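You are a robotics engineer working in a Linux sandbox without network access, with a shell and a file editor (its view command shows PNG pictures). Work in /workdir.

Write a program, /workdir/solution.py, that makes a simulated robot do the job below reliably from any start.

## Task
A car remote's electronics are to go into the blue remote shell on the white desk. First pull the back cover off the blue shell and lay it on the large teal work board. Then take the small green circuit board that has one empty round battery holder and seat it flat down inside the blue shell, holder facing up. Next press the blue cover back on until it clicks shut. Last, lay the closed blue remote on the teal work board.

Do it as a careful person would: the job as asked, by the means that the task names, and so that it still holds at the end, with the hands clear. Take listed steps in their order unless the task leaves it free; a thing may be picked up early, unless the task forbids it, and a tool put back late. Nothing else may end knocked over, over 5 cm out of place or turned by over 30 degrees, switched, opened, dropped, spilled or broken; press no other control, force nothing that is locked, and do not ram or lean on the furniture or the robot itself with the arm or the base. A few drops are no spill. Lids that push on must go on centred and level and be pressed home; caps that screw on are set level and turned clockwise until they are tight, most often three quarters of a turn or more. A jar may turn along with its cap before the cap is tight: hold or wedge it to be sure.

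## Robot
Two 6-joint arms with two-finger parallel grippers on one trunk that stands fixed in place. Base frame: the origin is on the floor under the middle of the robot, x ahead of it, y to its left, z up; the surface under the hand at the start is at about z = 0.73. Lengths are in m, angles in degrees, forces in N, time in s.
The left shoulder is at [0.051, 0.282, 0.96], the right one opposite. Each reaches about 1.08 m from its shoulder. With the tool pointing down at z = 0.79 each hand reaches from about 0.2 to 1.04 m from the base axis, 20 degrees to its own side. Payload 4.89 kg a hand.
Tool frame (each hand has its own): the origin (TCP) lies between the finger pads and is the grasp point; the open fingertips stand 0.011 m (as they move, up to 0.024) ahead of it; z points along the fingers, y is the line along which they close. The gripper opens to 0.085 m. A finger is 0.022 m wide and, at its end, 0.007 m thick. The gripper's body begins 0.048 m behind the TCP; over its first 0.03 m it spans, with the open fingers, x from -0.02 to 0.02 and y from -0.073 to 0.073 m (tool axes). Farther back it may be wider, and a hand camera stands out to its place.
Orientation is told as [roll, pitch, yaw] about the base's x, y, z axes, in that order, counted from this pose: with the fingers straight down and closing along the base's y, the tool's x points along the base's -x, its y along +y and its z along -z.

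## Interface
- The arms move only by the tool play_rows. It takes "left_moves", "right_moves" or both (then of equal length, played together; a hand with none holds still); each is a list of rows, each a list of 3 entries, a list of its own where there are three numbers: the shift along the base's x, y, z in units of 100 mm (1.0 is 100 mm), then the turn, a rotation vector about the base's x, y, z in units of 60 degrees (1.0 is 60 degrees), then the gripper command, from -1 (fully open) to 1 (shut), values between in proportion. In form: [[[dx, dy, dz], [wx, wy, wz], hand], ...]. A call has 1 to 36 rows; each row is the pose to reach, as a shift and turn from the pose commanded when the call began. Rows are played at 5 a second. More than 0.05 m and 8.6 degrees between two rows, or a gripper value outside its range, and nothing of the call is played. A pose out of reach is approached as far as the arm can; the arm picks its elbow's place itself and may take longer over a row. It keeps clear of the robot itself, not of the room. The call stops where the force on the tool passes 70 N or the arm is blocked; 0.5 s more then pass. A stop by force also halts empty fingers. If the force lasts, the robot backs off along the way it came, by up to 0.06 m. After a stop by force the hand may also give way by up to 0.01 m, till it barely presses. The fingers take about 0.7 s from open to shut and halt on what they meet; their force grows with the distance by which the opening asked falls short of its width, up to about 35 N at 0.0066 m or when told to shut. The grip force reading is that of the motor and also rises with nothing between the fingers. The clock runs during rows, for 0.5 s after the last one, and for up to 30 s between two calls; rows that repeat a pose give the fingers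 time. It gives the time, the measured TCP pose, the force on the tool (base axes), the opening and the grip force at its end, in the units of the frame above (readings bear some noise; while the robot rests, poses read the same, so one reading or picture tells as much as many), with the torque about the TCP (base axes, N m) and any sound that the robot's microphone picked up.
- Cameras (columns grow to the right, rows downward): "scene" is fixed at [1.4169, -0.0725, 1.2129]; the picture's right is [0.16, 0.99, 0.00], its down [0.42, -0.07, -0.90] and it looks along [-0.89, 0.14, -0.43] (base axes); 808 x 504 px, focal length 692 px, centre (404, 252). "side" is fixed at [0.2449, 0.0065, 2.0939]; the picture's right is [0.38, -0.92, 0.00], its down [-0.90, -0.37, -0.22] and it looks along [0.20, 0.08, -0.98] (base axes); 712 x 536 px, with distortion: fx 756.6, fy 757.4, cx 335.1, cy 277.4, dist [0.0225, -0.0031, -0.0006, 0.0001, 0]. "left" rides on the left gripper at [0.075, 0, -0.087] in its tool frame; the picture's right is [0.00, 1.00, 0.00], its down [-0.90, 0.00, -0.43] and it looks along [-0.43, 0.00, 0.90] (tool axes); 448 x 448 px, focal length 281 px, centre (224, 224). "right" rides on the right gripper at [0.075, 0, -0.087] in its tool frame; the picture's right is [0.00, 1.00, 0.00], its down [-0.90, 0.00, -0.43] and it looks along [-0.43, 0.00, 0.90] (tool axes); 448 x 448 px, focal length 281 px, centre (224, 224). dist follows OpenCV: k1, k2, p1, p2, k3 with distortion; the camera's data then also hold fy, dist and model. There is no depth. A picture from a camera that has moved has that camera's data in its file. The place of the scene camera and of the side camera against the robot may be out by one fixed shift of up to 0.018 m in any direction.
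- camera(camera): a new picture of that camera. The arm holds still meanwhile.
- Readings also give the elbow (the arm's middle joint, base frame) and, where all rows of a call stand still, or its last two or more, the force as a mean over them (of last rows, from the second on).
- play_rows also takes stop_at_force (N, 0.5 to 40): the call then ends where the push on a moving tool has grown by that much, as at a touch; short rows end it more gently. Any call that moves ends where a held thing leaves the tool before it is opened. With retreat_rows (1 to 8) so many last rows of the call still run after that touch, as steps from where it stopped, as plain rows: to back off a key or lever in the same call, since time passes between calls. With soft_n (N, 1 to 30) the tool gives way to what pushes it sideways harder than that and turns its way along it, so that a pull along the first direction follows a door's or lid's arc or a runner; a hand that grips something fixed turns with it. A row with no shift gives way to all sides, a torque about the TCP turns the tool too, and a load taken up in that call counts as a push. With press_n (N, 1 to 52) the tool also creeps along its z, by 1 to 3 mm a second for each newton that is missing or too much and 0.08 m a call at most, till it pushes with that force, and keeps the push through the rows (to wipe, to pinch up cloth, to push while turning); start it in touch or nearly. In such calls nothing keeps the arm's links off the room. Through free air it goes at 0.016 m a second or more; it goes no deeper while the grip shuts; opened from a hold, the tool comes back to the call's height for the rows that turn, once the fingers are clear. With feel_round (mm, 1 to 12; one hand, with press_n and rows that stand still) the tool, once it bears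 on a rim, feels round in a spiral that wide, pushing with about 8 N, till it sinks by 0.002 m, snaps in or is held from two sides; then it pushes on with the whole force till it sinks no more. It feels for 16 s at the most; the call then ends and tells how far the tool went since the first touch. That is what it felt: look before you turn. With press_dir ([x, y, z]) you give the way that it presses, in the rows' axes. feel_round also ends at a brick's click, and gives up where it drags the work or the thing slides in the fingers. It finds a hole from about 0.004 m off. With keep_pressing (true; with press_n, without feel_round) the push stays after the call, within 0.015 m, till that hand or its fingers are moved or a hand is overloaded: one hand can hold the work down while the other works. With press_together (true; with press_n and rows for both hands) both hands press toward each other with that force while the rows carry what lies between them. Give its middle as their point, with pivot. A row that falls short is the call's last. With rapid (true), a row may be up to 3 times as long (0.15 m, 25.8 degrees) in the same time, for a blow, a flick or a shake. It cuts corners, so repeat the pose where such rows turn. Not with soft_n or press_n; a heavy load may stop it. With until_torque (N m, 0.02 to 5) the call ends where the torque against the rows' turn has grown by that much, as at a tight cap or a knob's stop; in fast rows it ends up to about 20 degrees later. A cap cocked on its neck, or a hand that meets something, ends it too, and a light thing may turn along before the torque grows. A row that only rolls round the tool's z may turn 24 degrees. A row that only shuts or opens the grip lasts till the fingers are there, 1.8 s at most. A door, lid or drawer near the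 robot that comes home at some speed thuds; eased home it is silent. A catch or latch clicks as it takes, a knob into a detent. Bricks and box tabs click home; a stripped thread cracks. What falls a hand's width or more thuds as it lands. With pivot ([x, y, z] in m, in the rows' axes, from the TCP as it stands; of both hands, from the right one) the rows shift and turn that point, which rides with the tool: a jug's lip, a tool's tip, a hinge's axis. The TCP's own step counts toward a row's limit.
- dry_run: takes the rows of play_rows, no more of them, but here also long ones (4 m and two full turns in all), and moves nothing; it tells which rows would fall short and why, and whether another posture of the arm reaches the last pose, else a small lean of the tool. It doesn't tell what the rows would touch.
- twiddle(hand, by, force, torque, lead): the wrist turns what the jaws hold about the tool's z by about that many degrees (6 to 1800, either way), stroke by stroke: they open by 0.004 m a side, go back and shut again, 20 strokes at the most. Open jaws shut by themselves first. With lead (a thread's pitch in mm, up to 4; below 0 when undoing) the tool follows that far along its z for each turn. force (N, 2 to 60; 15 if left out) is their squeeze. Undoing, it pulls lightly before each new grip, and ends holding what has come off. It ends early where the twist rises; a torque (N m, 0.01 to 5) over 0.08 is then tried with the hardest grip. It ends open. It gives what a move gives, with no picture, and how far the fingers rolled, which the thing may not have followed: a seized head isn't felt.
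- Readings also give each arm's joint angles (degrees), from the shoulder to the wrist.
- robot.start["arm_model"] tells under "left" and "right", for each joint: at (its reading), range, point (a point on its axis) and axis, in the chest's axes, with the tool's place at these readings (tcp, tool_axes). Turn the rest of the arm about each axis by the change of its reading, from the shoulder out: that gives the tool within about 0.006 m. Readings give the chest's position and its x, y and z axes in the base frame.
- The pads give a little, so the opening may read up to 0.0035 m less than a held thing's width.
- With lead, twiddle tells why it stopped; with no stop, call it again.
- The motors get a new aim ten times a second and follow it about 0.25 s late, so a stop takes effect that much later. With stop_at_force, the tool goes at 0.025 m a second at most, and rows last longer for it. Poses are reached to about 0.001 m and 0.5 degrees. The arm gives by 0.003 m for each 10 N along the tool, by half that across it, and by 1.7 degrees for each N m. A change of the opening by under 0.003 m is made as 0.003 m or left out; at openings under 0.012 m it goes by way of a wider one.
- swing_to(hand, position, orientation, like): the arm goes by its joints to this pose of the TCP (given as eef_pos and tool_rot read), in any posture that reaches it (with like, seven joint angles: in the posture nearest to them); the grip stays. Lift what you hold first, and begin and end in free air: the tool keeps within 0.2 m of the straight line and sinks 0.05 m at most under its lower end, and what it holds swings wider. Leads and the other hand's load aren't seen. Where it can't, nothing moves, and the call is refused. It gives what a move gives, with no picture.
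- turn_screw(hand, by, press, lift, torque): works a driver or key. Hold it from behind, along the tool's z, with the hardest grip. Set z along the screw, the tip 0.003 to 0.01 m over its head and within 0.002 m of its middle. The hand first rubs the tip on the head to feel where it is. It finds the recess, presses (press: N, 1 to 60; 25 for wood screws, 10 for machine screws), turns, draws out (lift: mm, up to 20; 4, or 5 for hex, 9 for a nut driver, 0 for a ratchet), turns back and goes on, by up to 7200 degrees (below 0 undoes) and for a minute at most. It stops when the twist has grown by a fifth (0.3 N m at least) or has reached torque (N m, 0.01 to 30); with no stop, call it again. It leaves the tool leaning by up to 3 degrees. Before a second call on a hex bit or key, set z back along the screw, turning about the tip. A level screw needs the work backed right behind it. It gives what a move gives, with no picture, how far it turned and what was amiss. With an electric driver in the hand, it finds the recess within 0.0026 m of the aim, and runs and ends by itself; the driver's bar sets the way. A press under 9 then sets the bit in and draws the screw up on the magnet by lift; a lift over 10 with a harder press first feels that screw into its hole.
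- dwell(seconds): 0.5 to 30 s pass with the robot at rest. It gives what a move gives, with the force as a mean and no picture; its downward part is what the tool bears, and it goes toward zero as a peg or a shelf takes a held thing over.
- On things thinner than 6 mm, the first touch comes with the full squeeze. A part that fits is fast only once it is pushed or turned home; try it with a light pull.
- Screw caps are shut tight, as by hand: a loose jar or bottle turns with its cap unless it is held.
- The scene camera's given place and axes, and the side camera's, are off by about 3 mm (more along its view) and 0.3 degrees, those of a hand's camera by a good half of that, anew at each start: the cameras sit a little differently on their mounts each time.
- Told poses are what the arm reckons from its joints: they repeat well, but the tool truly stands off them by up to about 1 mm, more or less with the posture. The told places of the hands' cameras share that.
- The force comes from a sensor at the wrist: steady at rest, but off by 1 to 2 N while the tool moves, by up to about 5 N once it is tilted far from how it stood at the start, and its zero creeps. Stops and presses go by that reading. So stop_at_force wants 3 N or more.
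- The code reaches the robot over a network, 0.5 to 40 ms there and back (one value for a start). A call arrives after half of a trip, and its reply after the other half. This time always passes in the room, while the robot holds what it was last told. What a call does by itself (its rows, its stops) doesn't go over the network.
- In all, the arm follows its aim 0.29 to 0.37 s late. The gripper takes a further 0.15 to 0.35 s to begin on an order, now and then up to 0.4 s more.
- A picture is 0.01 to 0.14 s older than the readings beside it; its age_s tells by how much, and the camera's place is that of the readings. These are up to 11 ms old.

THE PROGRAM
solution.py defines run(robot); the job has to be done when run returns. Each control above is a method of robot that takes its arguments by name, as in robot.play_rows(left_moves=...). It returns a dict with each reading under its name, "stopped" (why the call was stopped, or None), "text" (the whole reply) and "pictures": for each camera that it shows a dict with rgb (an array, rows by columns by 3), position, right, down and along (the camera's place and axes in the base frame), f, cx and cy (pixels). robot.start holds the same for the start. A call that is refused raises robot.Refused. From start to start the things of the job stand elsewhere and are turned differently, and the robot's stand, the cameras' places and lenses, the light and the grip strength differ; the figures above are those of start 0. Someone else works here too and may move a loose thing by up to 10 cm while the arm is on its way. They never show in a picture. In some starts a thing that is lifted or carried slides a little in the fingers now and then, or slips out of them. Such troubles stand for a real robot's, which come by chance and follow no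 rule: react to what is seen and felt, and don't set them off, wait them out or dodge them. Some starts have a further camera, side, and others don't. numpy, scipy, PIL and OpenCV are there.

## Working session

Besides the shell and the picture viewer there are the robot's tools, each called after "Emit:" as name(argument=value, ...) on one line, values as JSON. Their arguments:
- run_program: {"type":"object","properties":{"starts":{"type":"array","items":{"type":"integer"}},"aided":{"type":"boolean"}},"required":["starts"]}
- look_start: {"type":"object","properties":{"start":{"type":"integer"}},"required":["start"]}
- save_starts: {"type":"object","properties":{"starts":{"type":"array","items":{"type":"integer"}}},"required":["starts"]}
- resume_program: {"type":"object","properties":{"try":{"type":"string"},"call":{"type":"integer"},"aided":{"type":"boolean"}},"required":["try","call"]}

Start 0 reads:
time_s: 0.0
left_eef_pos: [0.5901, 0.2527, 0.9599]
left_tool_rot: [-0.1, -0.1, 0.1]
left_contact_force: [0.0, 0.0, 0.0]
left_ft_torque: [0.0, 0.0, 0.0]
left_gripper_width: 0.0853
left_finger_force: 0.1
left_joint angles: [3.5, 11.9, 0.0, 104.4, 116.5, 89.9, 3.6]
left_elbow: [0.1469, 0.408, 1.376]
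right_eef_pos: [0.5788, -0.2331, 1.0107]
right_tool_rot: [0.0, 0.0, 0.0]
right_contact_force: [0.0, 0.0, 0.0]
right_ft_torque: [0.0, 0.0, 0.0]
right_gripper_width: 0.0853
right_finger_force: 0.0
right_joint angles: [5.7, 8.7, 0.0, 100.3, 108.9, 90.0, 5.7]
right_elbow: [0.1229, -0.407, 1.3799]
chest position: [-0.0001, 0.0001, 0.96]
chest axes: [[1.0, 0.0, 0.0], [0.0, 1.0, 0.0], [0.0, 0.0, 1.0]]
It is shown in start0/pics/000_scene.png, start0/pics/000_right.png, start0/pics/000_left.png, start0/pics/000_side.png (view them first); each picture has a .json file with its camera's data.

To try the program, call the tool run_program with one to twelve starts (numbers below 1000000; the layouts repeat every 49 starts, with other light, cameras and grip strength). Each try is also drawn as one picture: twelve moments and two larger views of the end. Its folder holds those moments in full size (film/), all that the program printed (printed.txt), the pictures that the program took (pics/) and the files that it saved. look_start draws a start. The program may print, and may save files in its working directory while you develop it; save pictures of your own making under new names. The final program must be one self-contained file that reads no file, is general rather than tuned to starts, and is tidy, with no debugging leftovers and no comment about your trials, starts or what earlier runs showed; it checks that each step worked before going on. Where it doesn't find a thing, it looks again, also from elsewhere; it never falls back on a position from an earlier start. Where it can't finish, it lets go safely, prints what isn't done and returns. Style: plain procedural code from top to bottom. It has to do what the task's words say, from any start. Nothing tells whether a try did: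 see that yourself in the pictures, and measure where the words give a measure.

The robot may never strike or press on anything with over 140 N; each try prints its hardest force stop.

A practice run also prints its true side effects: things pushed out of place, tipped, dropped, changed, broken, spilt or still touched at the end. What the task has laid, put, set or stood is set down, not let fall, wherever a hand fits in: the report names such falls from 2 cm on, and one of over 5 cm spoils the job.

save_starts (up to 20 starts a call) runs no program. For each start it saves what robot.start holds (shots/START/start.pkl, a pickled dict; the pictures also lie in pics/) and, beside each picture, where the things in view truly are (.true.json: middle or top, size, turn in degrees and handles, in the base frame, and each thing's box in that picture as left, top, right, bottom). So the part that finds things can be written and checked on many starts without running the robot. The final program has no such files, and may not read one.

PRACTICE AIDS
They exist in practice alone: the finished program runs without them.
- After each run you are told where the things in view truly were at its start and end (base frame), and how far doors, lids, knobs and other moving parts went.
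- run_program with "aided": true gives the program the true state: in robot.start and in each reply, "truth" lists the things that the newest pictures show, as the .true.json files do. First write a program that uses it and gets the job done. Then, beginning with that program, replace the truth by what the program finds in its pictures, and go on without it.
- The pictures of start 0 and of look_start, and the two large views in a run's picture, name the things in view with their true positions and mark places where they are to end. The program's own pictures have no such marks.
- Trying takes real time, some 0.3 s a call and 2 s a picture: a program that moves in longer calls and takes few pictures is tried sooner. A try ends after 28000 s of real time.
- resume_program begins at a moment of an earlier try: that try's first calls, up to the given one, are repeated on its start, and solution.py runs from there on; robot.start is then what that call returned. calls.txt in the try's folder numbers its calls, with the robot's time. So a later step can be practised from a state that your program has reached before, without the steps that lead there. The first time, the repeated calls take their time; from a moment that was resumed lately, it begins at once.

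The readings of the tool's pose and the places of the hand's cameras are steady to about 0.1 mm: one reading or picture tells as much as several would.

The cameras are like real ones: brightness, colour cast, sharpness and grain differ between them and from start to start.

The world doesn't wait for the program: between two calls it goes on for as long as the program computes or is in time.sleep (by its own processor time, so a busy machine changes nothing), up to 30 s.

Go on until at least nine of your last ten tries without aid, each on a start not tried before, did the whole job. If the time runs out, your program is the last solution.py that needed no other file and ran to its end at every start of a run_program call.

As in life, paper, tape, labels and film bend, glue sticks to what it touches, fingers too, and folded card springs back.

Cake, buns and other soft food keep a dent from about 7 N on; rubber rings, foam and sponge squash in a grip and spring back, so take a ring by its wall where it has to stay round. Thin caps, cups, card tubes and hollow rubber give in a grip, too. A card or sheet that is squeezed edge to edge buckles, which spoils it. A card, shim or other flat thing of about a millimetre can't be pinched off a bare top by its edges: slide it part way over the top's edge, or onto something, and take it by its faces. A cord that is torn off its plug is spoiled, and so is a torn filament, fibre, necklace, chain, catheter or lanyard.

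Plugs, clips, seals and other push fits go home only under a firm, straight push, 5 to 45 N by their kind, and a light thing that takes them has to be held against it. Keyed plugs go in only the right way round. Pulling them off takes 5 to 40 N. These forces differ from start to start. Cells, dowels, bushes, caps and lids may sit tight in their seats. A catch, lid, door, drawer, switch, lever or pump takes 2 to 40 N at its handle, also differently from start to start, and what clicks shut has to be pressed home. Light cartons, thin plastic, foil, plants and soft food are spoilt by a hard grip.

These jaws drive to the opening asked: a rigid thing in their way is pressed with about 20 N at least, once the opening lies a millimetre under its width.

```bash
cd /workdir; ls -laR . | head -50; cat start0/pics/*.json; nproc; python3 -V; pip list 2>/dev/null | head -50
```

```text
.:
total 16
drwxr-xr-x  4 agent agent 4096 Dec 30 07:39 .
drwxr-xr-x 22 root  root  4096 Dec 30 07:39 ..
drwxr-xr-x  2 agent agent 4096 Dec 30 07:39 pics
drwxr-xr-x  3 agent agent 4096 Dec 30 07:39 start0

./pics:
total 8
drwxr-xr-x 2 agent agent 4096 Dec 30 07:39 .
drwxr-xr-x 4 agent agent 4096 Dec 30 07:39 ..

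./start0:
total 12
drwxr-xr-x 3 agent agent 4096 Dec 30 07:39 .
drwxr-xr-x 4 agent agent 4096 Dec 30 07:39 ..
drwxr-xr-x 2 agent agent 4096 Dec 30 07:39 pics

./start0/pics:
total 1820
drwxr-xr-x 2 agent agent   4096 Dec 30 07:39 .
drwxr-xr-x 3 agent agent   4096 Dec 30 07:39 ..
-rw-r--r-- 1 agent agent    192 Jan  1  1970 000_left.json
-rw-r--r-- 1 agent agent 266655 Jan  1  1970 000_left.png
-rw-r--r-- 1 agent agent    197 Jan  1  1970 000_right.json
-rw-r--r-- 1 agent agent 307003 Jan  1  1970 000_right.png
-rw-r--r-- 1 agent agent    197 Jan  1  1970 000_scene.json
-rw-r--r-- 1 agent agent 694382 Jan  1  1970 000_scene.png
-rw-r--r-- 1 agent agent    276 Jan  1  1970 000_side.json
-rw-r--r-- 1 agent agent 565084 Jan  1  1970 000_side.png
{"position": [0.5145, 0.252, 1.0471], "right": [-0.0013, 1.0, -0.002], "down": [0.9023, 0.002, 0.431], "along": [0.431, -0.0012, -0.9023], "f": 281.2, "cx": 224.0, "cy": 224.0, "age_s": 0.125}{"position": [0.5044, -0.2331, 1.0973], "right": [-0.0001, 1.0, -0.001], "down": [0.9032, 0.0006, 0.4292], "along": [0.4292, -0.0009, -0.9032], "f": 281.2, "cx": 224.0, "cy": 224.0, "age_s": 0.111}{"position": [1.4169, -0.0725, 1.2129], "right": [0.1559, 0.9878, 0.0], "down": [0.4219, -0.0666, -0.9042], "along": [-0.8931, 0.141, -0.4271], "f": 692.4, "cx": 404.0, "cy": 252.0, "age_s": 0.104}{"position": [0.2449, 0.0065, 2.0939], "right": [0.3808, -0.9246, 0.0], "down": [-0.9029, -0.3719, -0.2154], "along": [0.1992, 0.082, -0.9765], "f": 756.6, "cx": 335.1, "cy": 277.4, "fy": 757.4, "dist": [0.0225, -0.0031, -0.0006, 0.0001, 0], "model": "radial", "age_s": 0.127}2
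Python 3.13.15
```

View /workdir/start0/pics/000_scene.png

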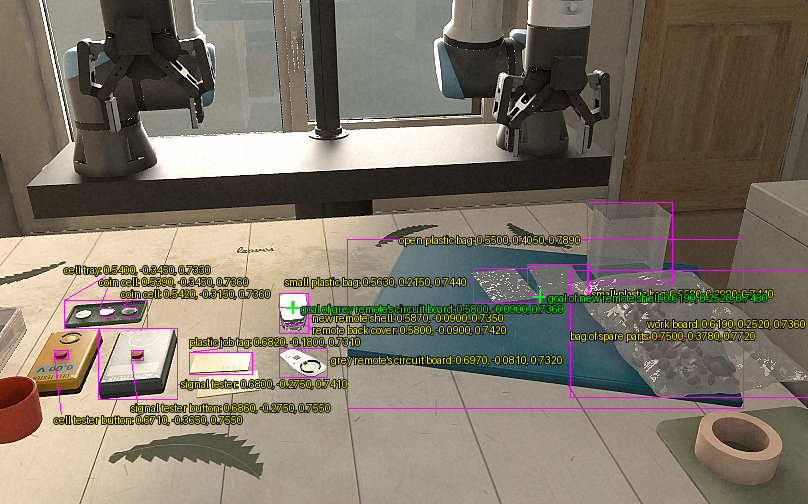

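View /workdir/start0/pics/000_right.png

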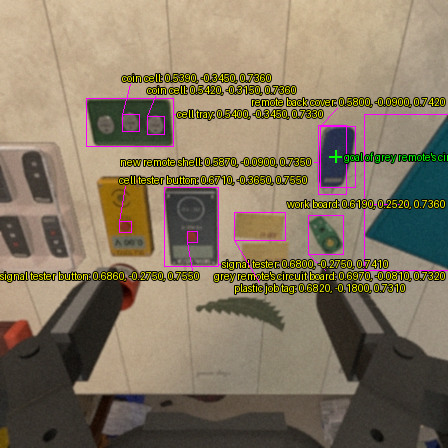

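View /workdir/start0/pics/000_left.png

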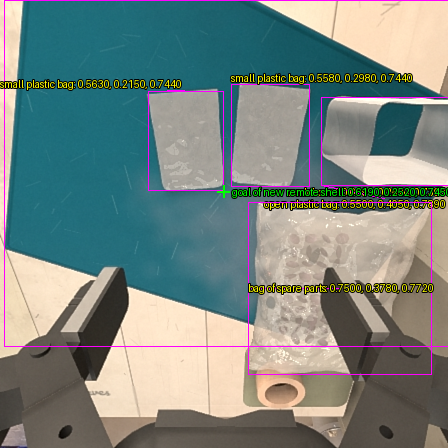

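View /workdir/start0/pics/000_side.png

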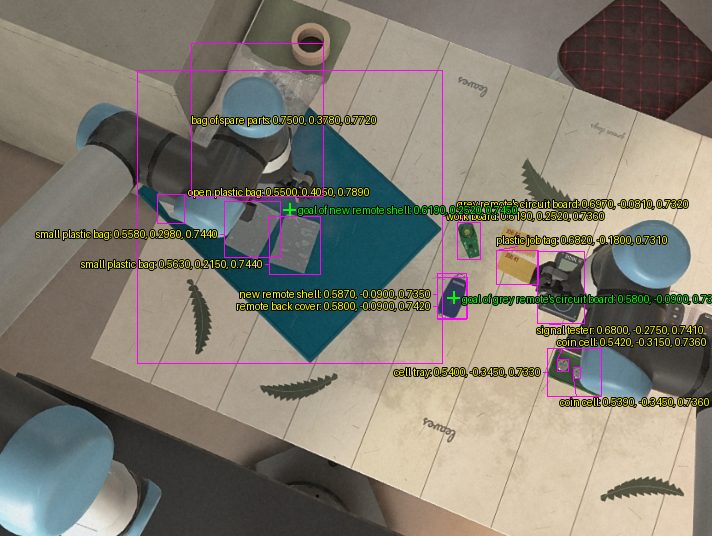

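Emit:
save_starts(starts=[0,1,2,3,4,5,6,7,8,9,10,11,12,13,14,15,16,17,18,19])

```text
shots/0: start.pkl, pics/000_scene.true.json, pics/000_right.true.json, pics/000_left.true.json, pics/000_side.true.json
shots/1: start.pkl, pics/000_scene.true.json, pics/000_right.true.json, pics/000_left.true.json, pics/000_side.true.json
shots/2: start.pkl, pics/000_scene.true.json, pics/000_right.true.json, pics/000_left.true.json, pics/000_side.true.json
shots/3: start.pkl, pics/000_scene.true.json, pics/000_right.true.json, pics/000_left.true.json, pics/000_side.true.json
shots/4: start.pkl, pics/000_scene.true.json, pics/000_right.true.json, pics/000_left.true.json, pics/000_side.true.json
shots/5: start.pkl, pics/000_scene.true.json, pics/000_right.true.json, pics/000_left.true.json, pics/000_side.true.json
shots/6: start.pkl, pics/000_scene.true.json, pics/000_right.true.json, pics/000_left.true.json, pics/000_side.true.json
shots/7: start.pkl, pics/000_scene.true.json, pics/000_right.true.json, pics/000_left.true.json, pics/000_side.true.json
shots/8: start.pkl, pics/000_scene.true.json, pics/000_right.true.json, pics/000_left.true.json, pics/000_side.true.json
shots/9: start.pkl, pics/000_scene.true.json, pics/000_right.true.json, pics/000_left.true.json, pics/000_side.true.json
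shots/10: start.pkl, pics/000_scene.true.json, pics/000_right.true.json, pics/000_left.true.json, pics/000_side.true.json
shots/11: start.pkl, pics/000_scene.true.json, pics/000_right.true.json, pics/000_left.true.json, pics/000_side.true.json
shots/12: start.pkl, pics/000_scene.true.json, pics/000_right.true.json, pics/000_left.true.json, pics/000_side.true.json
shots/13: start.pkl, pics/000_scene.true.json, pics/000_right.true.json, pics/000_left.true.json, pics/000_side.true.json
shots/14: start.pkl, pics/000_scene.true.json, pics/000_right.true.json, pics/000_left.true.json, pics/000_side.true.json
shots/15: start.pkl, pics/000_scene.true.json, pics/000_right.true.json, pics/000_left.true.json, pics/000_side.true.json
shots/16: start.pkl, pics/000_scene.true.json, pics/000_right.true.json, pics/000_left.true.json, pics/000_side.true.json
shots/17: start.pkl, pics/000_scene.true.json, pics/000_right.true.json, pics/000_left.true.json, pics/000_side.true.json
shots/18: start.pkl, pics/000_scene.true.json, pics/000_right.true.json, pics/000_left.true.json, pics/000_side.true.json
shots/19: start.pkl, pics/000_scene.true.json, pics/000_right.true.json, pics/000_left.true.json, pics/000_side.true.json
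```

```bash
cd /workdir; ls -R shots | head -40; cat shots/0/pics/*right*.true.json; python3 -c "
import numpy, scipy, cv2, PIL; print(numpy.__version__, scipy.__version__, cv2.__version__, PIL.__version__)"; free -g
```

```text
shots:
0
1
10
11
12
13
14
15
16
17
18
19
2
3
4
5
6
7
8
9

shots/0:
pics
start.pkl

shots/0/pics:
000_left.json
000_left.png
000_left.true.json
000_right.json
000_right.png
000_right.true.json
000_scene.json
000_scene.png
000_scene.true.json
000_side.json
000_side.png
000_side.true.json

{"time_s": 0.0, "things": [{"name": "new remote shell", "centre": [0.587, -0.09, 0.735], "size": [0.09, 0.04, 0.008], "yaw": -180.0, "tilt": 0, "foot_top_z": [0.73, 0.739], "box": [318, 125, 346, 194]}, {"name": "work board", "centre": [0.619, 0.252, 0.736], "size": [0.46, 0.35, 0.012], "yaw": -112.0, "tilt": 0, "foot_top_z": [0.73, 0.742], "box": [364, 114, 448, 270]}, {"name": "grey remote's circuit board", "centre": [0.697, -0.081, 0.732], "size": [0.068, 0.032, 0.004], "yaw": 37.0, "tilt": 0, "foot_top_z": [0.73, 0.734], "box": [308, 215, 343, 254]}, {"name": "blue remote's front shell", "top": [0.58, -0.09, 0.736], "size": [0.071, 0.034], "yaw": -180.0}, {"name": "small plastic bag", "centre": [0.563, 0.215, 0.744], "corners": [[0.513, 0.247, 0.743], [0.518, 0.177, 0.743], [0.617, 0.184, 0.746], [0.612, 0.253, 0.745]], "top_z": 0.747}, {"name": "small plastic bag", "centre": [0.558, 0.298, 0.744], "corners": [[0.507, 0.267, 0.743], [0.607, 0.259, 0.746], [0.613, 0.328, 0.745], [0.513, 0.337, 0.743]], "top_z": 0.747}, {"name": "open plastic bag", "centre": [0.55, 0.405, 0.789], "corners": [[0.526, 0.45, 0.843], [0.524, 0.36, 0.843], [0.574, 0.36, 0.743], [0.576, 0.45, 0.843]], "top_z": 0.843}, {"name": "bag of spare parts", "centre": [0.75, 0.378, 0.772], "corners":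 [[0.618, 0.472, 0.772], [0.617, 0.285, 0.77], [0.883, 0.283, 0.771], [0.884, 0.47, 0.773]], "top_z": 0.807}, {"name": "signal tester button", "centre": [0.686, -0.275, 0.755], "moves": "slides", "axis": [0.0, 0.0, -1.0], "now": -0.0, "shut_open": [0.0, 0.002], "box": [187, 231, 197, 242]}, {"name": "coin cell", "centre": [0.542, -0.315, 0.736], "size": [0.02, 0.02, 0.003], "yaw": -90.0, "tilt": 0, "foot_top_z": [0.734, 0.737], "box": [147, 116, 164, 134]}, {"name": "signal tester", "centre": [0.68, -0.275, 0.741], "size": [0.07, 0.115, 0.022], "yaw": -90.0, "tilt": 0, "foot_top_z": [0.73, 0.752], "box": [164, 187, 218, 266]}, {"name": "coin cell", "centre": [0.539, -0.345, 0.736], "size": [0.02, 0.02, 0.003], "yaw": -90.0, "tilt": 0, "foot_top_z": [0.734, 0.737], "box": [122, 114, 139, 131]}, {"name": "cell tester button", "centre": [0.671, -0.365, 0.755], "moves": "slides", "axis": [0.0, 0.0, -1.0], "now": -0.0, "shut_open": [0.0, 0.002], "box": [119, 221, 131, 232]}, {"name": "cell tray", "centre": [0.54, -0.345, 0.733], "size": [0.1, 0.055, 0.007], "yaw": 90.0, "tilt": 0, "foot_top_z": [0.73, 0.737], "box": [86, 98, 173, 146]}, {"name": "plastic job tag", "centre": [0.682, -0.18, 0.731], "size": [0.07, 0.04, 0.002], "yaw": -94.0, "tilt": 0, "foot_top_z": [0.73, 0.732], "box": [234, 212, 285, 240]}, {"name": "remote back cover", "centre": [0.58, -0.09, 0.742], "size": [0.076, 0.04, 0.007], "yaw": -180.0, "tilt": 0, "foot_top_z": [0.739, 0.746], "box": [320, 126, 355, 187]}]}2.3.5 1.16.1 4.12.0 12.3.0
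               total        used        free      shared  buff/cache   available
Mem:               3           0           3           0           0           3
Swap:              0           0           0
```

Emit:
save_starts(starts=[20,21,22,23,24,25,26,27,28,29,30,31,32,33,34,35,36,37,38,39])

```text
shots/20: start.pkl, pics/000_scene.true.json, pics/000_right.true.json, pics/000_left.true.json, pics/000_side.true.json
shots/21: start.pkl, pics/000_scene.true.json, pics/000_right.true.json, pics/000_left.true.json, pics/000_side.true.json
shots/22: start.pkl, pics/000_scene.true.json, pics/000_right.true.json, pics/000_left.true.json, pics/000_side.true.json
shots/23: start.pkl, pics/000_scene.true.json, pics/000_right.true.json, pics/000_left.true.json, pics/000_side.true.json
shots/24: start.pkl, pics/000_scene.true.json, pics/000_right.true.json, pics/000_left.true.json, pics/000_side.true.json
shots/25: start.pkl, pics/000_scene.true.json, pics/000_right.true.json, pics/000_left.true.json, pics/000_side.true.json
shots/26: start.pkl, pics/000_scene.true.json, pics/000_right.true.json, pics/000_left.true.json, pics/000_side.true.json
shots/27: start.pkl, pics/000_scene.true.json, pics/000_right.true.json, pics/000_left.true.json, pics/000_side.true.json
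shots/28: start.pkl, pics/000_scene.true.json, pics/000_right.true.json, pics/000_left.true.json, pics/000_side.true.json
shots/29: start.pkl, pics/000_scene.true.json, pics/000_right.true.json, pics/000_left.true.json, pics/000_side.true.json
shots/30: start.pkl, pics/000_scene.true.json, pics/000_right.true.json, pics/000_left.true.json, pics/000_side.true.json
shots/31: start.pkl, pics/000_scene.true.json, pics/000_right.true.json, pics/000_left.true.json, pics/000_side.true.json
shots/32: start.pkl, pics/000_scene.true.json, pics/000_right.true.json, pics/000_left.true.json, pics/000_side.true.json
shots/33: start.pkl, pics/000_scene.true.json, pics/000_right.true.json, pics/000_left.true.json, pics/000_side.true.json
shots/34: start.pkl, pics/000_scene.true.json, pics/000_right.true.json, pics/000_left.true.json, pics/000_side.true.json
shots/35: start.pkl, pics/000_scene.true.json, pics/000_right.true.json, pics/000_left.true.json, pics/000_side.true.json
shots/36: start.pkl, pics/000_scene.true.json, pics/000_right.true.json, pics/000_left.true.json, pics/000_side.true.json
shots/37: start.pkl, pics/000_scene.true.json, pics/000_right.true.json, pics/000_left.true.json, pics/000_side.true.json
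shots/38: start.pkl, pics/000_scene.true.json, pics/000_right.true.json, pics/000_left.true.json, pics/000_side.true.json
shots/39: start.pkl, pics/000_scene.true.json, pics/000_right.true.json, pics/000_left.true.json, pics/000_side.true.json
```

Emit:
save_starts(starts=[40,41,42,43,44,45,46,47,48])

```text
shots/40: start.pkl, pics/000_scene.true.json, pics/000_right.true.json, pics/000_left.true.json, pics/000_side.true.json
shots/41: start.pkl, pics/000_scene.true.json, pics/000_right.true.json, pics/000_left.true.json, pics/000_side.true.json
shots/42: start.pkl, pics/000_scene.true.json, pics/000_right.true.json, pics/000_left.true.json, pics/000_side.true.json
shots/43: start.pkl, pics/000_scene.true.json, pics/000_right.true.json, pics/000_left.true.json, pics/000_side.true.json
shots/44: start.pkl, pics/000_scene.true.json, pics/000_right.true.json, pics/000_left.true.json, pics/000_side.true.json
shots/45: start.pkl, pics/000_scene.true.json, pics/000_right.true.json, pics/000_left.true.json, pics/000_side.true.json
shots/46: start.pkl, pics/000_scene.true.json, pics/000_right.true.json, pics/000_left.true.json, pics/000_side.true.json
shots/47: start.pkl, pics/000_scene.true.json, pics/000_right.true.json, pics/000_left.true.json, pics/000_side.true.json
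shots/48: start.pkl, pics/000_scene.true.json, pics/000_right.true.json, pics/000_left.true.json, pics/000_side.true.json
```

```bash
cd /workdir; mkdir -p dev; cat > dev/summ.py <<'E'
import pickle, json, glob, numpy as np
for s in range(49):
    st=pickle.load(open(f'shots/{s}/start.pkl','rb'))
    th={}
    for f in glob.glob(f'shots/{s}/pics/*.true.json'):
        for t in json.load(open(f))['things']:
            th[t['name']]=t
    def d(n):
        t=th.get(n)
        if not t: return n+' none'
        return f"{t['centre']} {t['size']} y{t['yaw']}"
    print(s, list(st['pictures']), '\n  shell',d('new remote shell'),' cover',d('remote back cover'),'\n  pcb',d("grey remote's circuit board"),' board',d('work board'))
    if s==0: base=set(th); print(base)
    else: print('  extra',set(th)-base,'missing',base-set(th))
print({k:v for k,v in st.items() if k!='pictures'})
E
python3 dev/summ.py
```

```text
0 ['scene', 'right', 'left', 'side'] 
  shell [0.587, -0.09, 0.735] [0.09, 0.04, 0.008] y-180.0  cover [0.58, -0.09, 0.742] [0.076, 0.04, 0.007] y-180.0 
  pcb [0.697, -0.081, 0.732] [0.068, 0.032, 0.004] y37.0  board [0.619, 0.252, 0.736] [0.46, 0.35, 0.012] y-112.0
{'plastic job tag', 'new remote shell', 'signal tester button', "blue remote's front shell", 'signal tester', 'remote back cover', 'work board', 'coin cell', 'cell tester button', 'cell tray', 'small plastic bag', 'open plastic bag', "grey remote's circuit board", 'bag of spare parts'}
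1 ['scene', 'right', 'left', 'side'] 
  shell [0.637, -0.09, 0.735] [0.09, 0.04, 0.008] y-180.0  cover remote back cover none 
  pcb [0.632, -0.164, 0.732] [0.068, 0.032, 0.004] y21.0  board [0.574, 0.264, 0.736] [0.46, 0.35, 0.012] y-50.0
  extra {'cell tester', 'remote shell'} missing {'bag of spare parts', 'plastic job tag', 'remote back cover'}
2 ['scene', 'right', 'left', 'side'] 
  shell [0.537, -0.14, 0.735] [0.09, 0.04, 0.008] y-180.0  cover [0.53, -0.14, 0.742] [0.076, 0.04, 0.007] y-180.0 
  pcb [0.674, -0.142, 0.732] [0.068, 0.032, 0.004] y146.0  board [0.516, 0.24, 0.736] [0.46, 0.35, 0.012] y-23.0
  extra {'cell tester'} missing {'small plastic bag'}
3 ['scene', 'right', 'left', 'side'] 
  shell [0.637, -0.04, 0.735] [0.09, 0.04, 0.008] y-180.0  cover [0.63, -0.04, 0.742] [0.076, 0.04, 0.007] y-180.0 
  pcb [0.571, -0.096, 0.732] [0.068, 0.032, 0.004] y-175.0  board [0.598, 0.305, 0.736] [0.46, 0.35, 0.012] y30.0
  extra set() missing {'cell tester button'}
4 ['scene', 'right', 'left', 'side'] 
  shell [0.537, -0.09, 0.735] [0.09, 0.04, 0.008] y-180.0  cover remote back cover none 
  pcb [0.49, -0.211, 0.732] [0.068, 0.032, 0.004] y61.0  board [0.584, 0.202, 0.736] [0.46, 0.35, 0.012] y83.0
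  extra {'cell tester', 'used cell pot', 'remote shell'} missing {'open plastic bag', 'plastic job tag', 'remote back cover'}
5 ['scene', 'right', 'left', 'side'] 
  shell [0.587, -0.09, 0.735] [0.09, 0.04, 0.008] y-180.0  cover remote back cover none 
  pcb [0.517, -0.178, 0.732] [0.068, 0.032, 0.004] y-91.0  board [0.578, 0.199, 0.736] [0.46, 0.35, 0.012] y14.0
  extra {'used cell pot', 'cell tester', 'thin coin cell', 'remote shell'} missing {'plastic job tag', 'remote back cover', 'small plastic bag', 'open plastic bag', 'bag of spare parts'}
6 ['scene', 'right', 'left', 'side'] 
  shell [0.537, -0.14, 0.735] [0.09, 0.04, 0.008] y-180.0  cover remote back cover none 
  pcb [0.47, -0.063, 0.732] [0.068, 0.032, 0.004] y1.0  board [0.573, 0.188, 0.736] [0.46, 0.35, 0.012] y-180.0
  extra {'cell tester'} missing {'cell tray', 'remote back cover'}
7 ['scene', 'right', 'left', 'side'] 
  shell [0.587, -0.09, 0.735] [0.09, 0.04, 0.008] y-180.0  cover remote back cover none 
  pcb [0.558, -0.224, 0.732] [0.068, 0.032, 0.004] y-123.0  board [0.496, 0.18, 0.736] [0.46, 0.35, 0.012] y176.0
  extra {'cell tester'} missing {'open plastic bag', 'remote back cover'}
8 ['scene', 'right', 'left', 'side'] 
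  shell [0.587, -0.09, 0.735] [0.09, 0.04, 0.008] y-180.0  cover [0.58, -0.09, 0.742] [0.076, 0.04, 0.007] y-180.0 
  pcb [0.579, -0.172, 0.732] [0.068, 0.032, 0.004] y-94.0  board [0.606, 0.293, 0.736] [0.46, 0.35, 0.012] y178.0
  extra {'cell tester'} missing {'open plastic bag', 'bag of spare parts'}
9 ['scene', 'right', 'left', 'side'] 
  shell [0.587, -0.04, 0.735] [0.09, 0.04, 0.008] y-180.0  cover remote back cover none 
  pcb [0.495, -0.161, 0.732] [0.068, 0.032, 0.004] y86.0  board [0.654, 0.262, 0.736] [0.46, 0.35, 0.012] y-95.0
  extra {'used cell pot', 'thin coin cell', 'cell tester'} missing {'small plastic bag', 'cell tray', 'remote back cover'}
10 ['scene', 'right', 'left', 'side'] 
  shell [0.587, -0.04, 0.735] [0.09, 0.04, 0.008] y-180.0  cover remote back cover none 
  pcb [0.522, -0.129, 0.732] [0.068, 0.032, 0.004] y-99.0  board [0.549, 0.257, 0.736] [0.46, 0.35, 0.012] y161.0
  extra {'cell tester'} missing {'open plastic bag', 'remote back cover'}
11 ['scene', 'right', 'left', 'side'] 
  shell [0.637, -0.09, 0.735] [0.09, 0.04, 0.008] y-180.0  cover remote back cover none 
  pcb [0.579, -0.218, 0.732] [0.068, 0.032, 0.004] y-136.0  board [0.632, 0.212, 0.736] [0.46, 0.35, 0.012] y106.0
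  extra {'cell tester', 'remote shell'} missing {'bag of spare parts', 'plastic job tag', 'remote back cover'}
12 ['scene', 'right', 'left', 'side'] 
  shell [0.587, -0.14, 0.735] [0.09, 0.04, 0.008] y-180.0  cover remote back cover none 
  pcb [0.567, -0.197, 0.732] [0.068, 0.032, 0.004] y164.0  board [0.631, 0.082, 0.736] [0.46, 0.35, 0.012] y177.0
  extra {'cell tester', 'used cell pot', 'remote shell'} missing {'plastic job tag', 'remote back cover', 'small plastic bag', 'open plastic bag', 'bag of spare parts'}
13 ['scene', 'right', 'left', 'side'] 
  shell [0.587, -0.04, 0.735] [0.09, 0.04, 0.008] y-180.0  cover [0.58, -0.04, 0.742] [0.076, 0.04, 0.007] y-180.0 
  pcb [0.669, -0.017, 0.732] [0.068, 0.032, 0.004] y-77.0  board [0.559, 0.339, 0.736] [0.46, 0.35, 0.012] y179.0
  extra set() missing {'cell tester button'}
14 ['scene', 'right', 'left', 'side'] 
  shell [0.587, -0.09, 0.735] [0.09, 0.04, 0.008] y-180.0  cover remote back cover none 
  pcb [0.794, -0.242, 0.732] [0.068, 0.032, 0.004] y-108.0  board [0.534, 0.264, 0.736] [0.46, 0.35, 0.012] y-103.0
  extra {'cell tester', 'used cell pot', 'remote shell'} missing {'open plastic bag', 'bag of spare parts', 'plastic job tag', 'remote back cover'}
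15 ['scene', 'right', 'left', 'side'] 
  shell [0.587, -0.14, 0.735] [0.09, 0.04, 0.008] y-180.0  cover remote back cover none 
  pcb [0.56, -0.213, 0.732] [0.068, 0.032, 0.004] y102.0  board [0.541, 0.19, 0.736] [0.46, 0.35, 0.012] y-133.0
  extra {'used cell pot', 'cell tester'} missing {'open plastic bag', 'bag of spare parts', 'remote back cover'}
16 ['scene', 'right', 'left', 'side'] 
  shell [0.587, -0.14, 0.735] [0.09, 0.04, 0.008] y-180.0  cover remote back cover none 
  pcb [0.587, -0.225, 0.732] [0.068, 0.032, 0.004] y77.0  board [0.521, 0.199, 0.736] [0.46, 0.35, 0.012] y-35.0
  extra {'cell tester', 'remote shell'} missing {'bag of spare parts', 'plastic job tag', 'remote back cover'}
17 ['scene', 'right', 'left', 'side'] 
  shell [0.637, -0.09, 0.735] [0.09, 0.04, 0.008] y-180.0  cover remote back cover none 
  pcb [0.846, -0.291, 0.732] [0.068, 0.032, 0.004] y-78.0  board [0.65, 0.17, 0.736] [0.46, 0.35, 0.012] y-168.0
  extra {'cell tester', 'remote shell'} missing {'open plastic bag', 'bag of spare parts', 'plastic job tag', 'remote back cover'}
18 ['scene', 'right', 'left', 'side'] 
  shell [0.587, -0.14, 0.735] [0.09, 0.04, 0.008] y-180.0  cover remote back cover none 
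  pcb [0.62, -0.212, 0.732] [0.068, 0.032, 0.004] y62.0  board [0.558, 0.217, 0.736] [0.46, 0.35, 0.012] y51.0
  extra {'used cell pot', 'thin coin cell', 'cell tester'} missing {'cell tray', 'plastic job tag', 'remote back cover'}
19 ['scene', 'right', 'left', 'side'] 
  shell [0.587, -0.04, 0.735] [0.09, 0.04, 0.008] y-180.0  cover remote back cover none 
  pcb [0.551, -0.116, 0.732] [0.068, 0.032, 0.004] y-50.0  board [0.593, 0.217, 0.736] [0.46, 0.35, 0.012] y8.0
  extra {'used cell pot', 'cell tester'} missing {'cell tray', 'remote back cover'}
20 ['scene', 'right', 'left', 'side'] 
  shell [0.537, -0.09, 0.735] [0.09, 0.04, 0.008] y-180.0  cover [0.53, -0.09, 0.742] [0.076, 0.04, 0.007] y-180.0 
  pcb [0.549, -0.19, 0.732] [0.068, 0.032, 0.004] y85.0  board [0.527, 0.22, 0.736] [0.46, 0.35, 0.012] y-79.0
  extra {'cell tester'} missing {'open plastic bag', 'small plastic bag'}
21 ['scene', 'right', 'left', 'side'] 
  shell [0.637, -0.14, 0.735] [0.09, 0.04, 0.008] y-180.0  cover [0.63, -0.14, 0.742] [0.076, 0.04, 0.007] y-180.0 
  pcb [0.55, -0.249, 0.732] [0.068, 0.032, 0.004] y71.0  board [0.639, 0.132, 0.736] [0.46, 0.35, 0.012] y1.0
  extra {'cell tester'} missing {'open plastic bag', 'bag of spare parts'}
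22 ['scene', 'right', 'left', 'side'] 
  shell [0.537, -0.09, 0.735] [0.09, 0.04, 0.008] y-180.0  cover remote back cover none 
  pcb [0.638, -0.05, 0.732] [0.068, 0.032, 0.004] y103.0  board [0.481, 0.223, 0.736] [0.46, 0.35, 0.012] y5.0
  extra {'tape roll', 'cell tester'} missing {'cell tray', 'remote back cover'}
23 ['scene', 'right', 'left', 'side'] 
  shell [0.537, -0.04, 0.735] [0.09, 0.04, 0.008] y-180.0  cover [0.53, -0.04, 0.742] [0.076, 0.04, 0.007] y-180.0 
  pcb [0.505, -0.182, 0.732] [0.068, 0.032, 0.004] y124.0  board [0.512, 0.299, 0.736] [0.46, 0.35, 0.012] y34.0
  extra {'cell tester'} missing {'cell tray'}
24 ['scene', 'right', 'left', 'side'] 
  shell [0.637, -0.09, 0.735] [0.09, 0.04, 0.008] y-180.0  cover [0.63, -0.09, 0.742] [0.076, 0.04, 0.007] y-180.0 
  pcb [0.604, -0.229, 0.732] [0.068, 0.032, 0.004] y-178.0  board [0.597, 0.227, 0.736] [0.46, 0.35, 0.012] y-73.0
  extra {'cell tester', 'remote shell'} missing {'bag of spare parts', 'signal tester', 'plastic job tag'}
25 ['scene', 'right', 'left', 'side'] 
  shell [0.587, -0.09, 0.735] [0.09, 0.04, 0.008] y-180.0  cover remote back cover none 
  pcb [0.7, -0.087, 0.732] [0.068, 0.032, 0.004] y27.0  board [0.51, 0.187, 0.736] [0.46, 0.35, 0.012] y166.0
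  extra {'used cell pot', 'thin coin cell', 'cell tester'} missing {'cell tray', 'bag of spare parts', 'remote back cover'}
26 ['scene', 'right', 'left', 'side'] 
  shell [0.587, -0.09, 0.735] [0.09, 0.04, 0.008] y-180.0  cover remote back cover none 
  pcb [0.593, -0.18, 0.732] [0.068, 0.032, 0.004] y-44.0  board [0.492, 0.241, 0.736] [0.46, 0.35, 0.012] y74.0
  extra {'cell tester', 'used cell pot', 'remote shell'} missing {'open plastic bag', 'bag of spare parts', 'plastic job tag', 'remote back cover'}
27 ['scene', 'right', 'left', 'side'] 
  shell [0.637, -0.09, 0.735] [0.09, 0.04, 0.008] y-180.0  cover remote back cover none 
  pcb [0.572, -0.16, 0.732] [0.068, 0.032, 0.004] y-166.0  board [0.616, 0.263, 0.736] [0.46, 0.35, 0.012] y-7.0
  extra {'used cell pot', 'cell tester', 'thin coin cell', 'remote shell'} missing {'plastic job tag', 'remote back cover', 'small plastic bag', 'open plastic bag', 'bag of spare parts'}
28 ['scene', 'right', 'left', 'side'] 
  shell [0.537, -0.09, 0.735] [0.09, 0.04, 0.008] y-180.0  cover remote back cover none 
  pcb [0.533, -0.155, 0.732] [0.068, 0.032, 0.004] y178.0  board [0.507, 0.264, 0.736] [0.46, 0.35, 0.012] y75.0
  extra {'used cell pot', 'cell tester', 'thin coin cell', 'remote shell'} missing {'plastic job tag', 'remote back cover', 'cell tray', 'coin cell', 'bag of spare parts'}
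29 ['scene', 'right', 'left', 'side'] 
  shell [0.587, -0.09, 0.735] [0.09, 0.04, 0.008] y-180.0  cover [0.58, -0.09, 0.742] [0.076, 0.04, 0.007] y-180.0 
  pcb [0.528, -0.237, 0.732] [0.068, 0.032, 0.004] y-42.0  board [0.629, 0.213, 0.736] [0.46, 0.35, 0.012] y83.0
  extra {'cell tester'} missing {'open plastic bag', 'bag of spare parts'}
30 ['scene', 'right', 'left', 'side'] 
  shell [0.537, -0.14, 0.735] [0.09, 0.04, 0.008] y-180.0  cover remote back cover none 
  pcb [0.553, -0.23, 0.732] [0.068, 0.032, 0.004] y104.0  board [0.583, 0.152, 0.736] [0.46, 0.35, 0.012] y87.0
  extra {'used cell pot', 'cell tester', 'thin coin cell', 'remote shell'} missing {'remote back cover', 'cell tray', 'coin cell', 'open plastic bag', 'bag of spare parts'}
31 ['scene', 'right', 'left', 'side'] 
  shell [0.637, -0.09, 0.735] [0.09, 0.04, 0.008] y-180.0  cover remote back cover none 
  pcb [0.545, -0.089, 0.732] [0.068, 0.032, 0.004] y122.0  board [0.678, 0.246, 0.736] [0.46, 0.35, 0.012] y-111.0
  extra {'cell tester'} missing {'plastic job tag', 'remote back cover'}
32 ['scene', 'right', 'left', 'side'] 
  shell [0.587, -0.14, 0.735] [0.09, 0.04, 0.008] y-180.0  cover remote back cover none 
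  pcb [0.557, -0.226, 0.732] [0.068, 0.032, 0.004] y-64.0  board [0.494, 0.193, 0.736] [0.46, 0.35, 0.012] y107.0
  extra {'cell tester', 'remote shell'} missing {'bag of spare parts', 'plastic job tag', 'remote back cover'}
33 ['scene', 'right', 'left', 'side'] 
  shell [0.537, -0.09, 0.735] [0.09, 0.04, 0.008] y-180.0  cover [0.53, -0.09, 0.742] [0.076, 0.04, 0.007] y-180.0 
  pcb [0.451, -0.102, 0.732] [0.068, 0.032, 0.004] y70.0  board [0.559, 0.189, 0.736] [0.46, 0.35, 0.012] y14.0
  extra {'cell tester'} missing {'open plastic bag', 'bag of spare parts'}
34 ['scene', 'right', 'left', 'side'] 
  shell [0.587, -0.09, 0.735] [0.09, 0.04, 0.008] y-180.0  cover remote back cover none 
  pcb [0.541, -0.241, 0.732] [0.068, 0.032, 0.004] y-21.0  board [0.549, 0.151, 0.736] [0.46, 0.35, 0.012] y3.0
  extra {'cell tester', 'used cell pot', 'remote shell'} missing {'open plastic bag', 'bag of spare parts', 'plastic job tag', 'remote back cover'}
35 ['scene', 'right', 'left', 'side'] 
  shell [0.637, -0.04, 0.735] [0.09, 0.04, 0.008] y-180.0  cover remote back cover none 
  pcb [0.545, -0.128, 0.732] [0.068, 0.032, 0.004] y-105.0  board [0.635, 0.309, 0.736] [0.46, 0.35, 0.012] y123.0
  extra {'used cell pot', 'cell tester', 'thin coin cell', 'remote shell'} missing {'plastic job tag', 'remote back cover', 'small plastic bag', 'open plastic bag', 'bag of spare parts'}
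36 ['scene', 'right', 'left', 'side'] 
  shell [0.587, -0.09, 0.735] [0.09, 0.04, 0.008] y-180.0  cover remote back cover none 
  pcb [0.532, -0.207, 0.732] [0.068, 0.032, 0.004] y162.0  board [0.505, 0.199, 0.736] [0.46, 0.35, 0.012] y-21.0
  extra {'cell tester', 'used cell pot', 'remote shell'} missing {'open plastic bag', 'bag of spare parts', 'plastic job tag', 'remote back cover'}
37 ['scene', 'right', 'left', 'side'] 
  shell [0.637, -0.14, 0.735] [0.09, 0.04, 0.008] y-180.0  cover [0.63, -0.14, 0.742] [0.076, 0.04, 0.007] y-180.0 
  pcb [0.847, -0.173, 0.732] [0.068, 0.032, 0.004] y-120.0  board [0.692, 0.16, 0.736] [0.46, 0.35, 0.012] y95.0
  extra {'cell tester'} missing {'bag of spare parts', 'plastic job tag'}
38 ['scene', 'right', 'left', 'side'] 
  shell [0.537, -0.04, 0.735] [0.09, 0.04, 0.008] y-180.0  cover [0.53, -0.04, 0.742] [0.076, 0.04, 0.007] y-180.0 
  pcb [0.487, -0.138, 0.732] [0.068, 0.032, 0.004] y145.0  board [0.507, 0.324, 0.736] [0.46, 0.35, 0.012] y114.0
  extra {'tape roll', 'cell tester'} missing {'cell tray', 'coin cell'}
39 ['scene', 'right', 'left', 'side'] 
  shell [0.537, -0.09, 0.735] [0.09, 0.04, 0.008] y-180.0  cover [0.53, -0.09, 0.742] [0.076, 0.04, 0.007] y-180.0 
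  pcb [0.551, -0.186, 0.732] [0.068, 0.032, 0.004] y-128.0  board [0.497, 0.204, 0.736] [0.46, 0.35, 0.012] y-79.0
  extra {'cell tester'} missing {'bag of spare parts'}
40 ['scene', 'right', 'left', 'side'] 
  shell [0.587, -0.14, 0.735] [0.09, 0.04, 0.008] y-180.0  cover remote back cover none 
  pcb [0.534, -0.298, 0.732] [0.068, 0.032, 0.004] y-9.0  board [0.56, 0.141, 0.736] [0.46, 0.35, 0.012] y-161.0
  extra {'cell tester', 'used cell pot', 'remote shell'} missing {'open plastic bag', 'bag of spare parts', 'plastic job tag', 'remote back cover'}
41 ['scene', 'right', 'left', 'side'] 
  shell [0.587, -0.09, 0.735] [0.09, 0.04, 0.008] y-180.0  cover remote back cover none 
  pcb [0.556, -0.179, 0.732] [0.068, 0.032, 0.004] y174.0  board [0.606, 0.193, 0.736] [0.46, 0.35, 0.012] y-11.0
  extra {'cell tester'} missing {'open plastic bag', 'remote back cover'}
42 ['scene', 'right', 'left', 'side'] 
  shell [0.537, -0.04, 0.735] [0.09, 0.04, 0.008] y-180.0  cover remote back cover none 
  pcb [0.458, -0.195, 0.732] [0.068, 0.032, 0.004] y-110.0  board [0.498, 0.287, 0.736] [0.46, 0.35, 0.012] y54.0
  extra {'cell tester', 'used cell pot', 'remote shell'} missing {'open plastic bag', 'small plastic bag', 'bag of spare parts', 'remote back cover'}
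43 ['scene', 'right', 'left', 'side'] 
  shell [0.587, -0.04, 0.735] [0.09, 0.04, 0.008] y-180.0  cover remote back cover none 
  pcb [0.591, -0.132, 0.732] [0.068, 0.032, 0.004] y15.0  board [0.611, 0.225, 0.736] [0.46, 0.35, 0.012] y172.0
  extra {'cell tester', 'remote shell'} missing {'open plastic bag', 'plastic job tag', 'remote back cover'}
44 ['scene', 'right', 'left', 'side'] 
  shell [0.587, -0.09, 0.735] [0.09, 0.04, 0.008] y-180.0  cover remote back cover none 
  pcb [0.597, -0.172, 0.732] [0.068, 0.032, 0.004] y-161.0  board [0.528, 0.203, 0.736] [0.46, 0.35, 0.012] y8.0
  extra {'used cell pot', 'cell tester', 'thin coin cell', 'remote shell'} missing {'plastic job tag', 'remote back cover', 'cell tray', 'open plastic bag', 'bag of spare parts'}
45 ['scene', 'right', 'left', 'side'] 
  shell [0.587, -0.09, 0.735] [0.09, 0.04, 0.008] y-180.0  cover [0.58, -0.09, 0.742] [0.076, 0.04, 0.007] y-180.0 
  pcb [0.782, -0.178, 0.732] [0.068, 0.032, 0.004] y112.0  board [0.544, 0.166, 0.736] [0.46, 0.35, 0.012] y179.0
  extra {'cell tester', 'remote shell'} missing {'open plastic bag', 'bag of spare parts', 'small plastic bag'}
46 ['scene', 'right', 'left', 'side'] 
  shell [0.587, -0.14, 0.735] [0.09, 0.04, 0.008] y-180.0  cover [0.58, -0.14, 0.742] [0.076, 0.04, 0.007] y-180.0 
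  pcb [0.694, -0.112, 0.732] [0.068, 0.032, 0.004] y-145.0  board [0.605, 0.185, 0.736] [0.46, 0.35, 0.012] y178.0
  extra set() missing set()
47 ['scene', 'right', 'left', 'side'] 
  shell [0.637, -0.09, 0.735] [0.09, 0.04, 0.008] y-180.0  cover remote back cover none 
  pcb [0.56, -0.149, 0.732] [0.068, 0.032, 0.004] y17.0  board [0.63, 0.235, 0.736] [0.46, 0.35, 0.012] y-178.0
  extra {'cell tester'} missing {'open plastic bag', 'bag of spare parts', 'remote back cover'}
48 ['scene', 'right', 'left', 'side'] 
  shell [0.637, -0.14, 0.735] [0.09, 0.04, 0.008] y-180.0  cover remote back cover none 
  pcb [0.652, -0.219, 0.732] [0.068, 0.032, 0.004] y-14.0  board [0.631, 0.204, 0.736] [0.46, 0.35, 0.012] y114.0
  extra {'cell tester'} missing {'plastic job tag', 'remote back cover'}
{'stopped': None, 'text': 'time_s: 0.0\nleft_eef_pos: [0.6209, 0.1838, 0.9476]\nleft_tool_rot: [0.0, 0.0, 0.1]\nleft_contact_force: [0.0, 0.0, 0.0]\nleft_ft_torque: [0.0, 0.0, 0.0]\nleft_gripper_width: 0.0852\nleft_finger_force: 0.0\nleft_joint angles: [10.1, 19.4, 0.0, 96.5, 115.9, 90.0, 10.2]\nleft_elbow: [0.1981, 0.388, 1.3611]\nright_eef_pos: [0.5435, -0.3193, 0.9618]\nright_tool_rot: [0.0, 0.0, 0.0]\nright_contact_force: [0.0, 0.0, 0.0]\nright_ft_torque: [0.0, 0.0, 0.0]\nright_gripper_width: 0.0852\nright_finger_force: 0.0\nright_joint angles: [-4.0, 3.7, 0.0, 113.7, 117.4, 90.0, -4.0]\nright_elbow: [0.0881, -0.415, 1.3839]\nchest position: [-0.0001, 0.0, 0.9599]\nchest axes: [[1.0, 0.0004, 0.0], [-0.0004, 1.0, 0.0], [0.0, 0.0, 1.0]]', 'time_s': 0.0, 'left_eef_pos': [0.6209, 0.1838, 0.9476], 'left_tool_rot': [0.0, 0.0, 0.1], 'left_contact_force': [0.0, 0.0, 0.0], 'left_ft_torque': [0.0, 0.0, 0.0], 'left_gripper_width': 0.0852, 'left_finger_force': 0.0, 'left_joint angles': [10.1, 19.4, 0.0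, 96.5, 115.9, 90.0, 10.2], 'left_elbow': [0.1981, 0.388, 1.3611], 'right_eef_pos': [0.5435, -0.3193, 0.9618], 'right_tool_rot': [0.0, 0.0, 0.0], 'right_contact_force': [0.0, 0.0, 0.0], 'right_ft_torque': [0.0, 0.0, 0.0], 'right_gripper_width': 0.0852, 'right_finger_force': 0.0, 'right_joint angles': [-4.0, 3.7, 0.0, 113.7, 117.4, 90.0, -4.0], 'right_elbow': [0.0881, -0.415, 1.3839], 'chest position': [-0.0001, 0.0, 0.9599], 'chest axes': [[1.0, 0.0004, 0.0], [-0.0004, 1.0, 0.0], [0.0, 0.0, 1.0]], 'arm_model': {'left': {'at': [10.15, 19.39, 0.0, 96.51, 115.92, 89.99, 10.2], 'range': [[-170.0, 170.0], [-95.0, 112.0], [0.0, 0.0], [2.0, 164.0], [-66.0, 273.0], [-170.0, 170.0], [-175.0, 175.0]], 'point': [[0.06, 0.42, 0.0], [0.0357, 0.2842, 0.0], [0.0357, 0.2842, 0.0], [0.1977, 0.3882, 0.4009], [0.5448, 0.3261, 0.2296], [0.5224, 0.2011, 0.2296], [0.6209, 0.1835, 0.1297]], 'axis': [[0.0, 0.0, -1.0], [0.1761, 0.9844, 0.0], [0.0, 0.0, 0.0], [0.1761, 0.9844, 0.0], [-0.1761, -0.9844, 0.0], [0.9844, -0.1761, 0.0003], [-0.0003, 0.0003, 1.0]], 'slides': [False, False, False, False, False, False, False], 'tcp': [0.6209, 0.1834, -0.0124], 'tool_axes': [[-1.0, -0.001, -0.0003], [-0.001, 1.0, -0.0003], [0.0003, -0.0003, -1.0]]}, 'right': {'at': [-4.0, 3.69, 0.0, 113.68, 117.35, 89.99, -4.02], 'range': [[-170.0, 170.0], [-95.0, 112.0], [0.0, 0.0], [2.0, 164.0], [-66.0, 273.0], [-170.0, 170.0], [-175.0, 175.0]], 'point': [[0.06, -0.42, 0.0], [0.0696, -0.2823, 0.0], [0.0696, -0.2823, 0.0], [0.0878, -0.4149, 0.4241], [0.4351, -0.4392, 0.2439], [0.4439, -0.3125, 0.2439], [0.5436, -0.3195, 0.1439]], 'axis': [[0.0, 0.0, 1.0], [0.0698, 0.9976, 0.0], [0.0, 0.0, 0.0], [0.0698, 0.9976, 0.0], [-0.0698, -0.9976, 0.0], [-0.9976, 0.0698, 0.0004], [-0.0003, 0.0003, -1.0]], 'slides': [False, False, False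, False, False, False, False], 'tcp': [0.5436, -0.3195, 0.0018], 'tool_axes': [[-1.0, -0.0004, 0.0003], [-0.0004, 1.0, 0.0003], [-0.0003, 0.0003, -1.0]]}}}
```

```bash
cd /workdir; cat > dev/mont.py <<'E'
import pickle, numpy as np, cv2, sys
cam=sys.argv[1]; ss=[int(a) for a in sys.argv[4:]]; nc=int(sys.argv[2]); sc=float(sys.argv[3])
ims=[]
for s in ss:
    st=pickle.load(open(f'shots/{s}/start.pkl','rb'))
    im=np.array(st['pictures'][cam]['rgb']).astype(np.uint8)
    im=cv2.resize(im,None,fx=sc,fy=sc,interpolation=cv2.INTER_AREA)
    cv2.putText(im,str(s),(5,20),0,0.7,(255,0,0),2)
    ims.append(im)
h=max(i.shape[0] for i in ims); w=max(i.shape[1] for i in ims)
nr=(len(ims)+nc-1)//nc
M=np.zeros((nr*h,nc*w,3),np.uint8)
for k,i in enumerate(ims): M[k//nc*h:k//nc*h+i.shape[0],k%nc*w:k%nc*w+i.shape[1]]=i
cv2.imwrite('dev/m_'+cam+'.png',M[...,::-1])
E
python3 dev/mont.py right 4 1 1 2 3 4 5 6 7 8 9 10 11 12; python3 dev/mont.py side 3 0.8 1 2 3 4 5 12 14 17 21; python3 - <<'E'
import pickle
st=pickle.load(open('/workdir/shots/3/start.pkl','rb'))
for c,p in st['pictures'].items(): print(c,{k:(v if k!='rgb' else (type(v),v.shape,v.dtype)) for k,v in p.items()})
E
```

```text
scene {'position': array([0.2776, 1.0351, 1.1418]), 'right': array([-0.9605, -0.2784,  0.    ]), 'down': array([-0.1062,  0.3665, -0.9243]), 'along': array([ 0.2573, -0.8878, -0.3815]), 'f': 607.5, 'cx': 404.0, 'cy': 252.0, 'age_s': 0.129, 'rgb': (<class 'numpy.ndarray'>, (504, 808, 3), dtype('uint8'))}
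right {'position': array([ 0.4672, -0.1431,  1.1131]), 'right': array([-8.0e-04,  1.0e+00,  1.4e-03]), 'down': array([9.018e-01, 1.000e-04, 4.321e-01]), 'along': array([ 0.4321,  0.0016, -0.9018]), 'f': 281.2, 'cx': 224.0, 'cy': 224.0, 'age_s': 0.105, 'rgb': (<class 'numpy.ndarray'>, (448, 448, 3), dtype('uint8'))}
left {'position': array([0.6155, 0.2804, 1.1081]), 'right': array([-3.0e-04,  1.0e+00,  1.6e-03]), 'down': array([ 9.015e-01, -4.000e-04,  4.326e-01]), 'along': array([ 0.4326,  0.0016, -0.9015]), 'f': 281.2, 'cx': 224.0, 'cy': 224.0, 'age_s': 0.105, 'rgb': (<class 'numpy.ndarray'>, (448, 448, 3), dtype('uint8'))}
side {'position': array([0.4156, 0.4161, 1.7706]), 'right': array([-0.9999, -0.0116,  0.    ]), 'down': array([-0.0112,  0.9697, -0.244 ]), 'along': array([ 0.0028, -0.2439, -0.9698]), 'f': 530.0, 'cx': 335.1, 'cy': 277.4, 'fy': 530.6, 'dist': array([ 0.0225, -0.0031, -0.0006,  0.0001,  0.    ]), 'model': 'radial', 'age_s': 0.107, 'rgb': (<class 'numpy.ndarray'>, (536, 712, 3), dtype('uint8'))}
```

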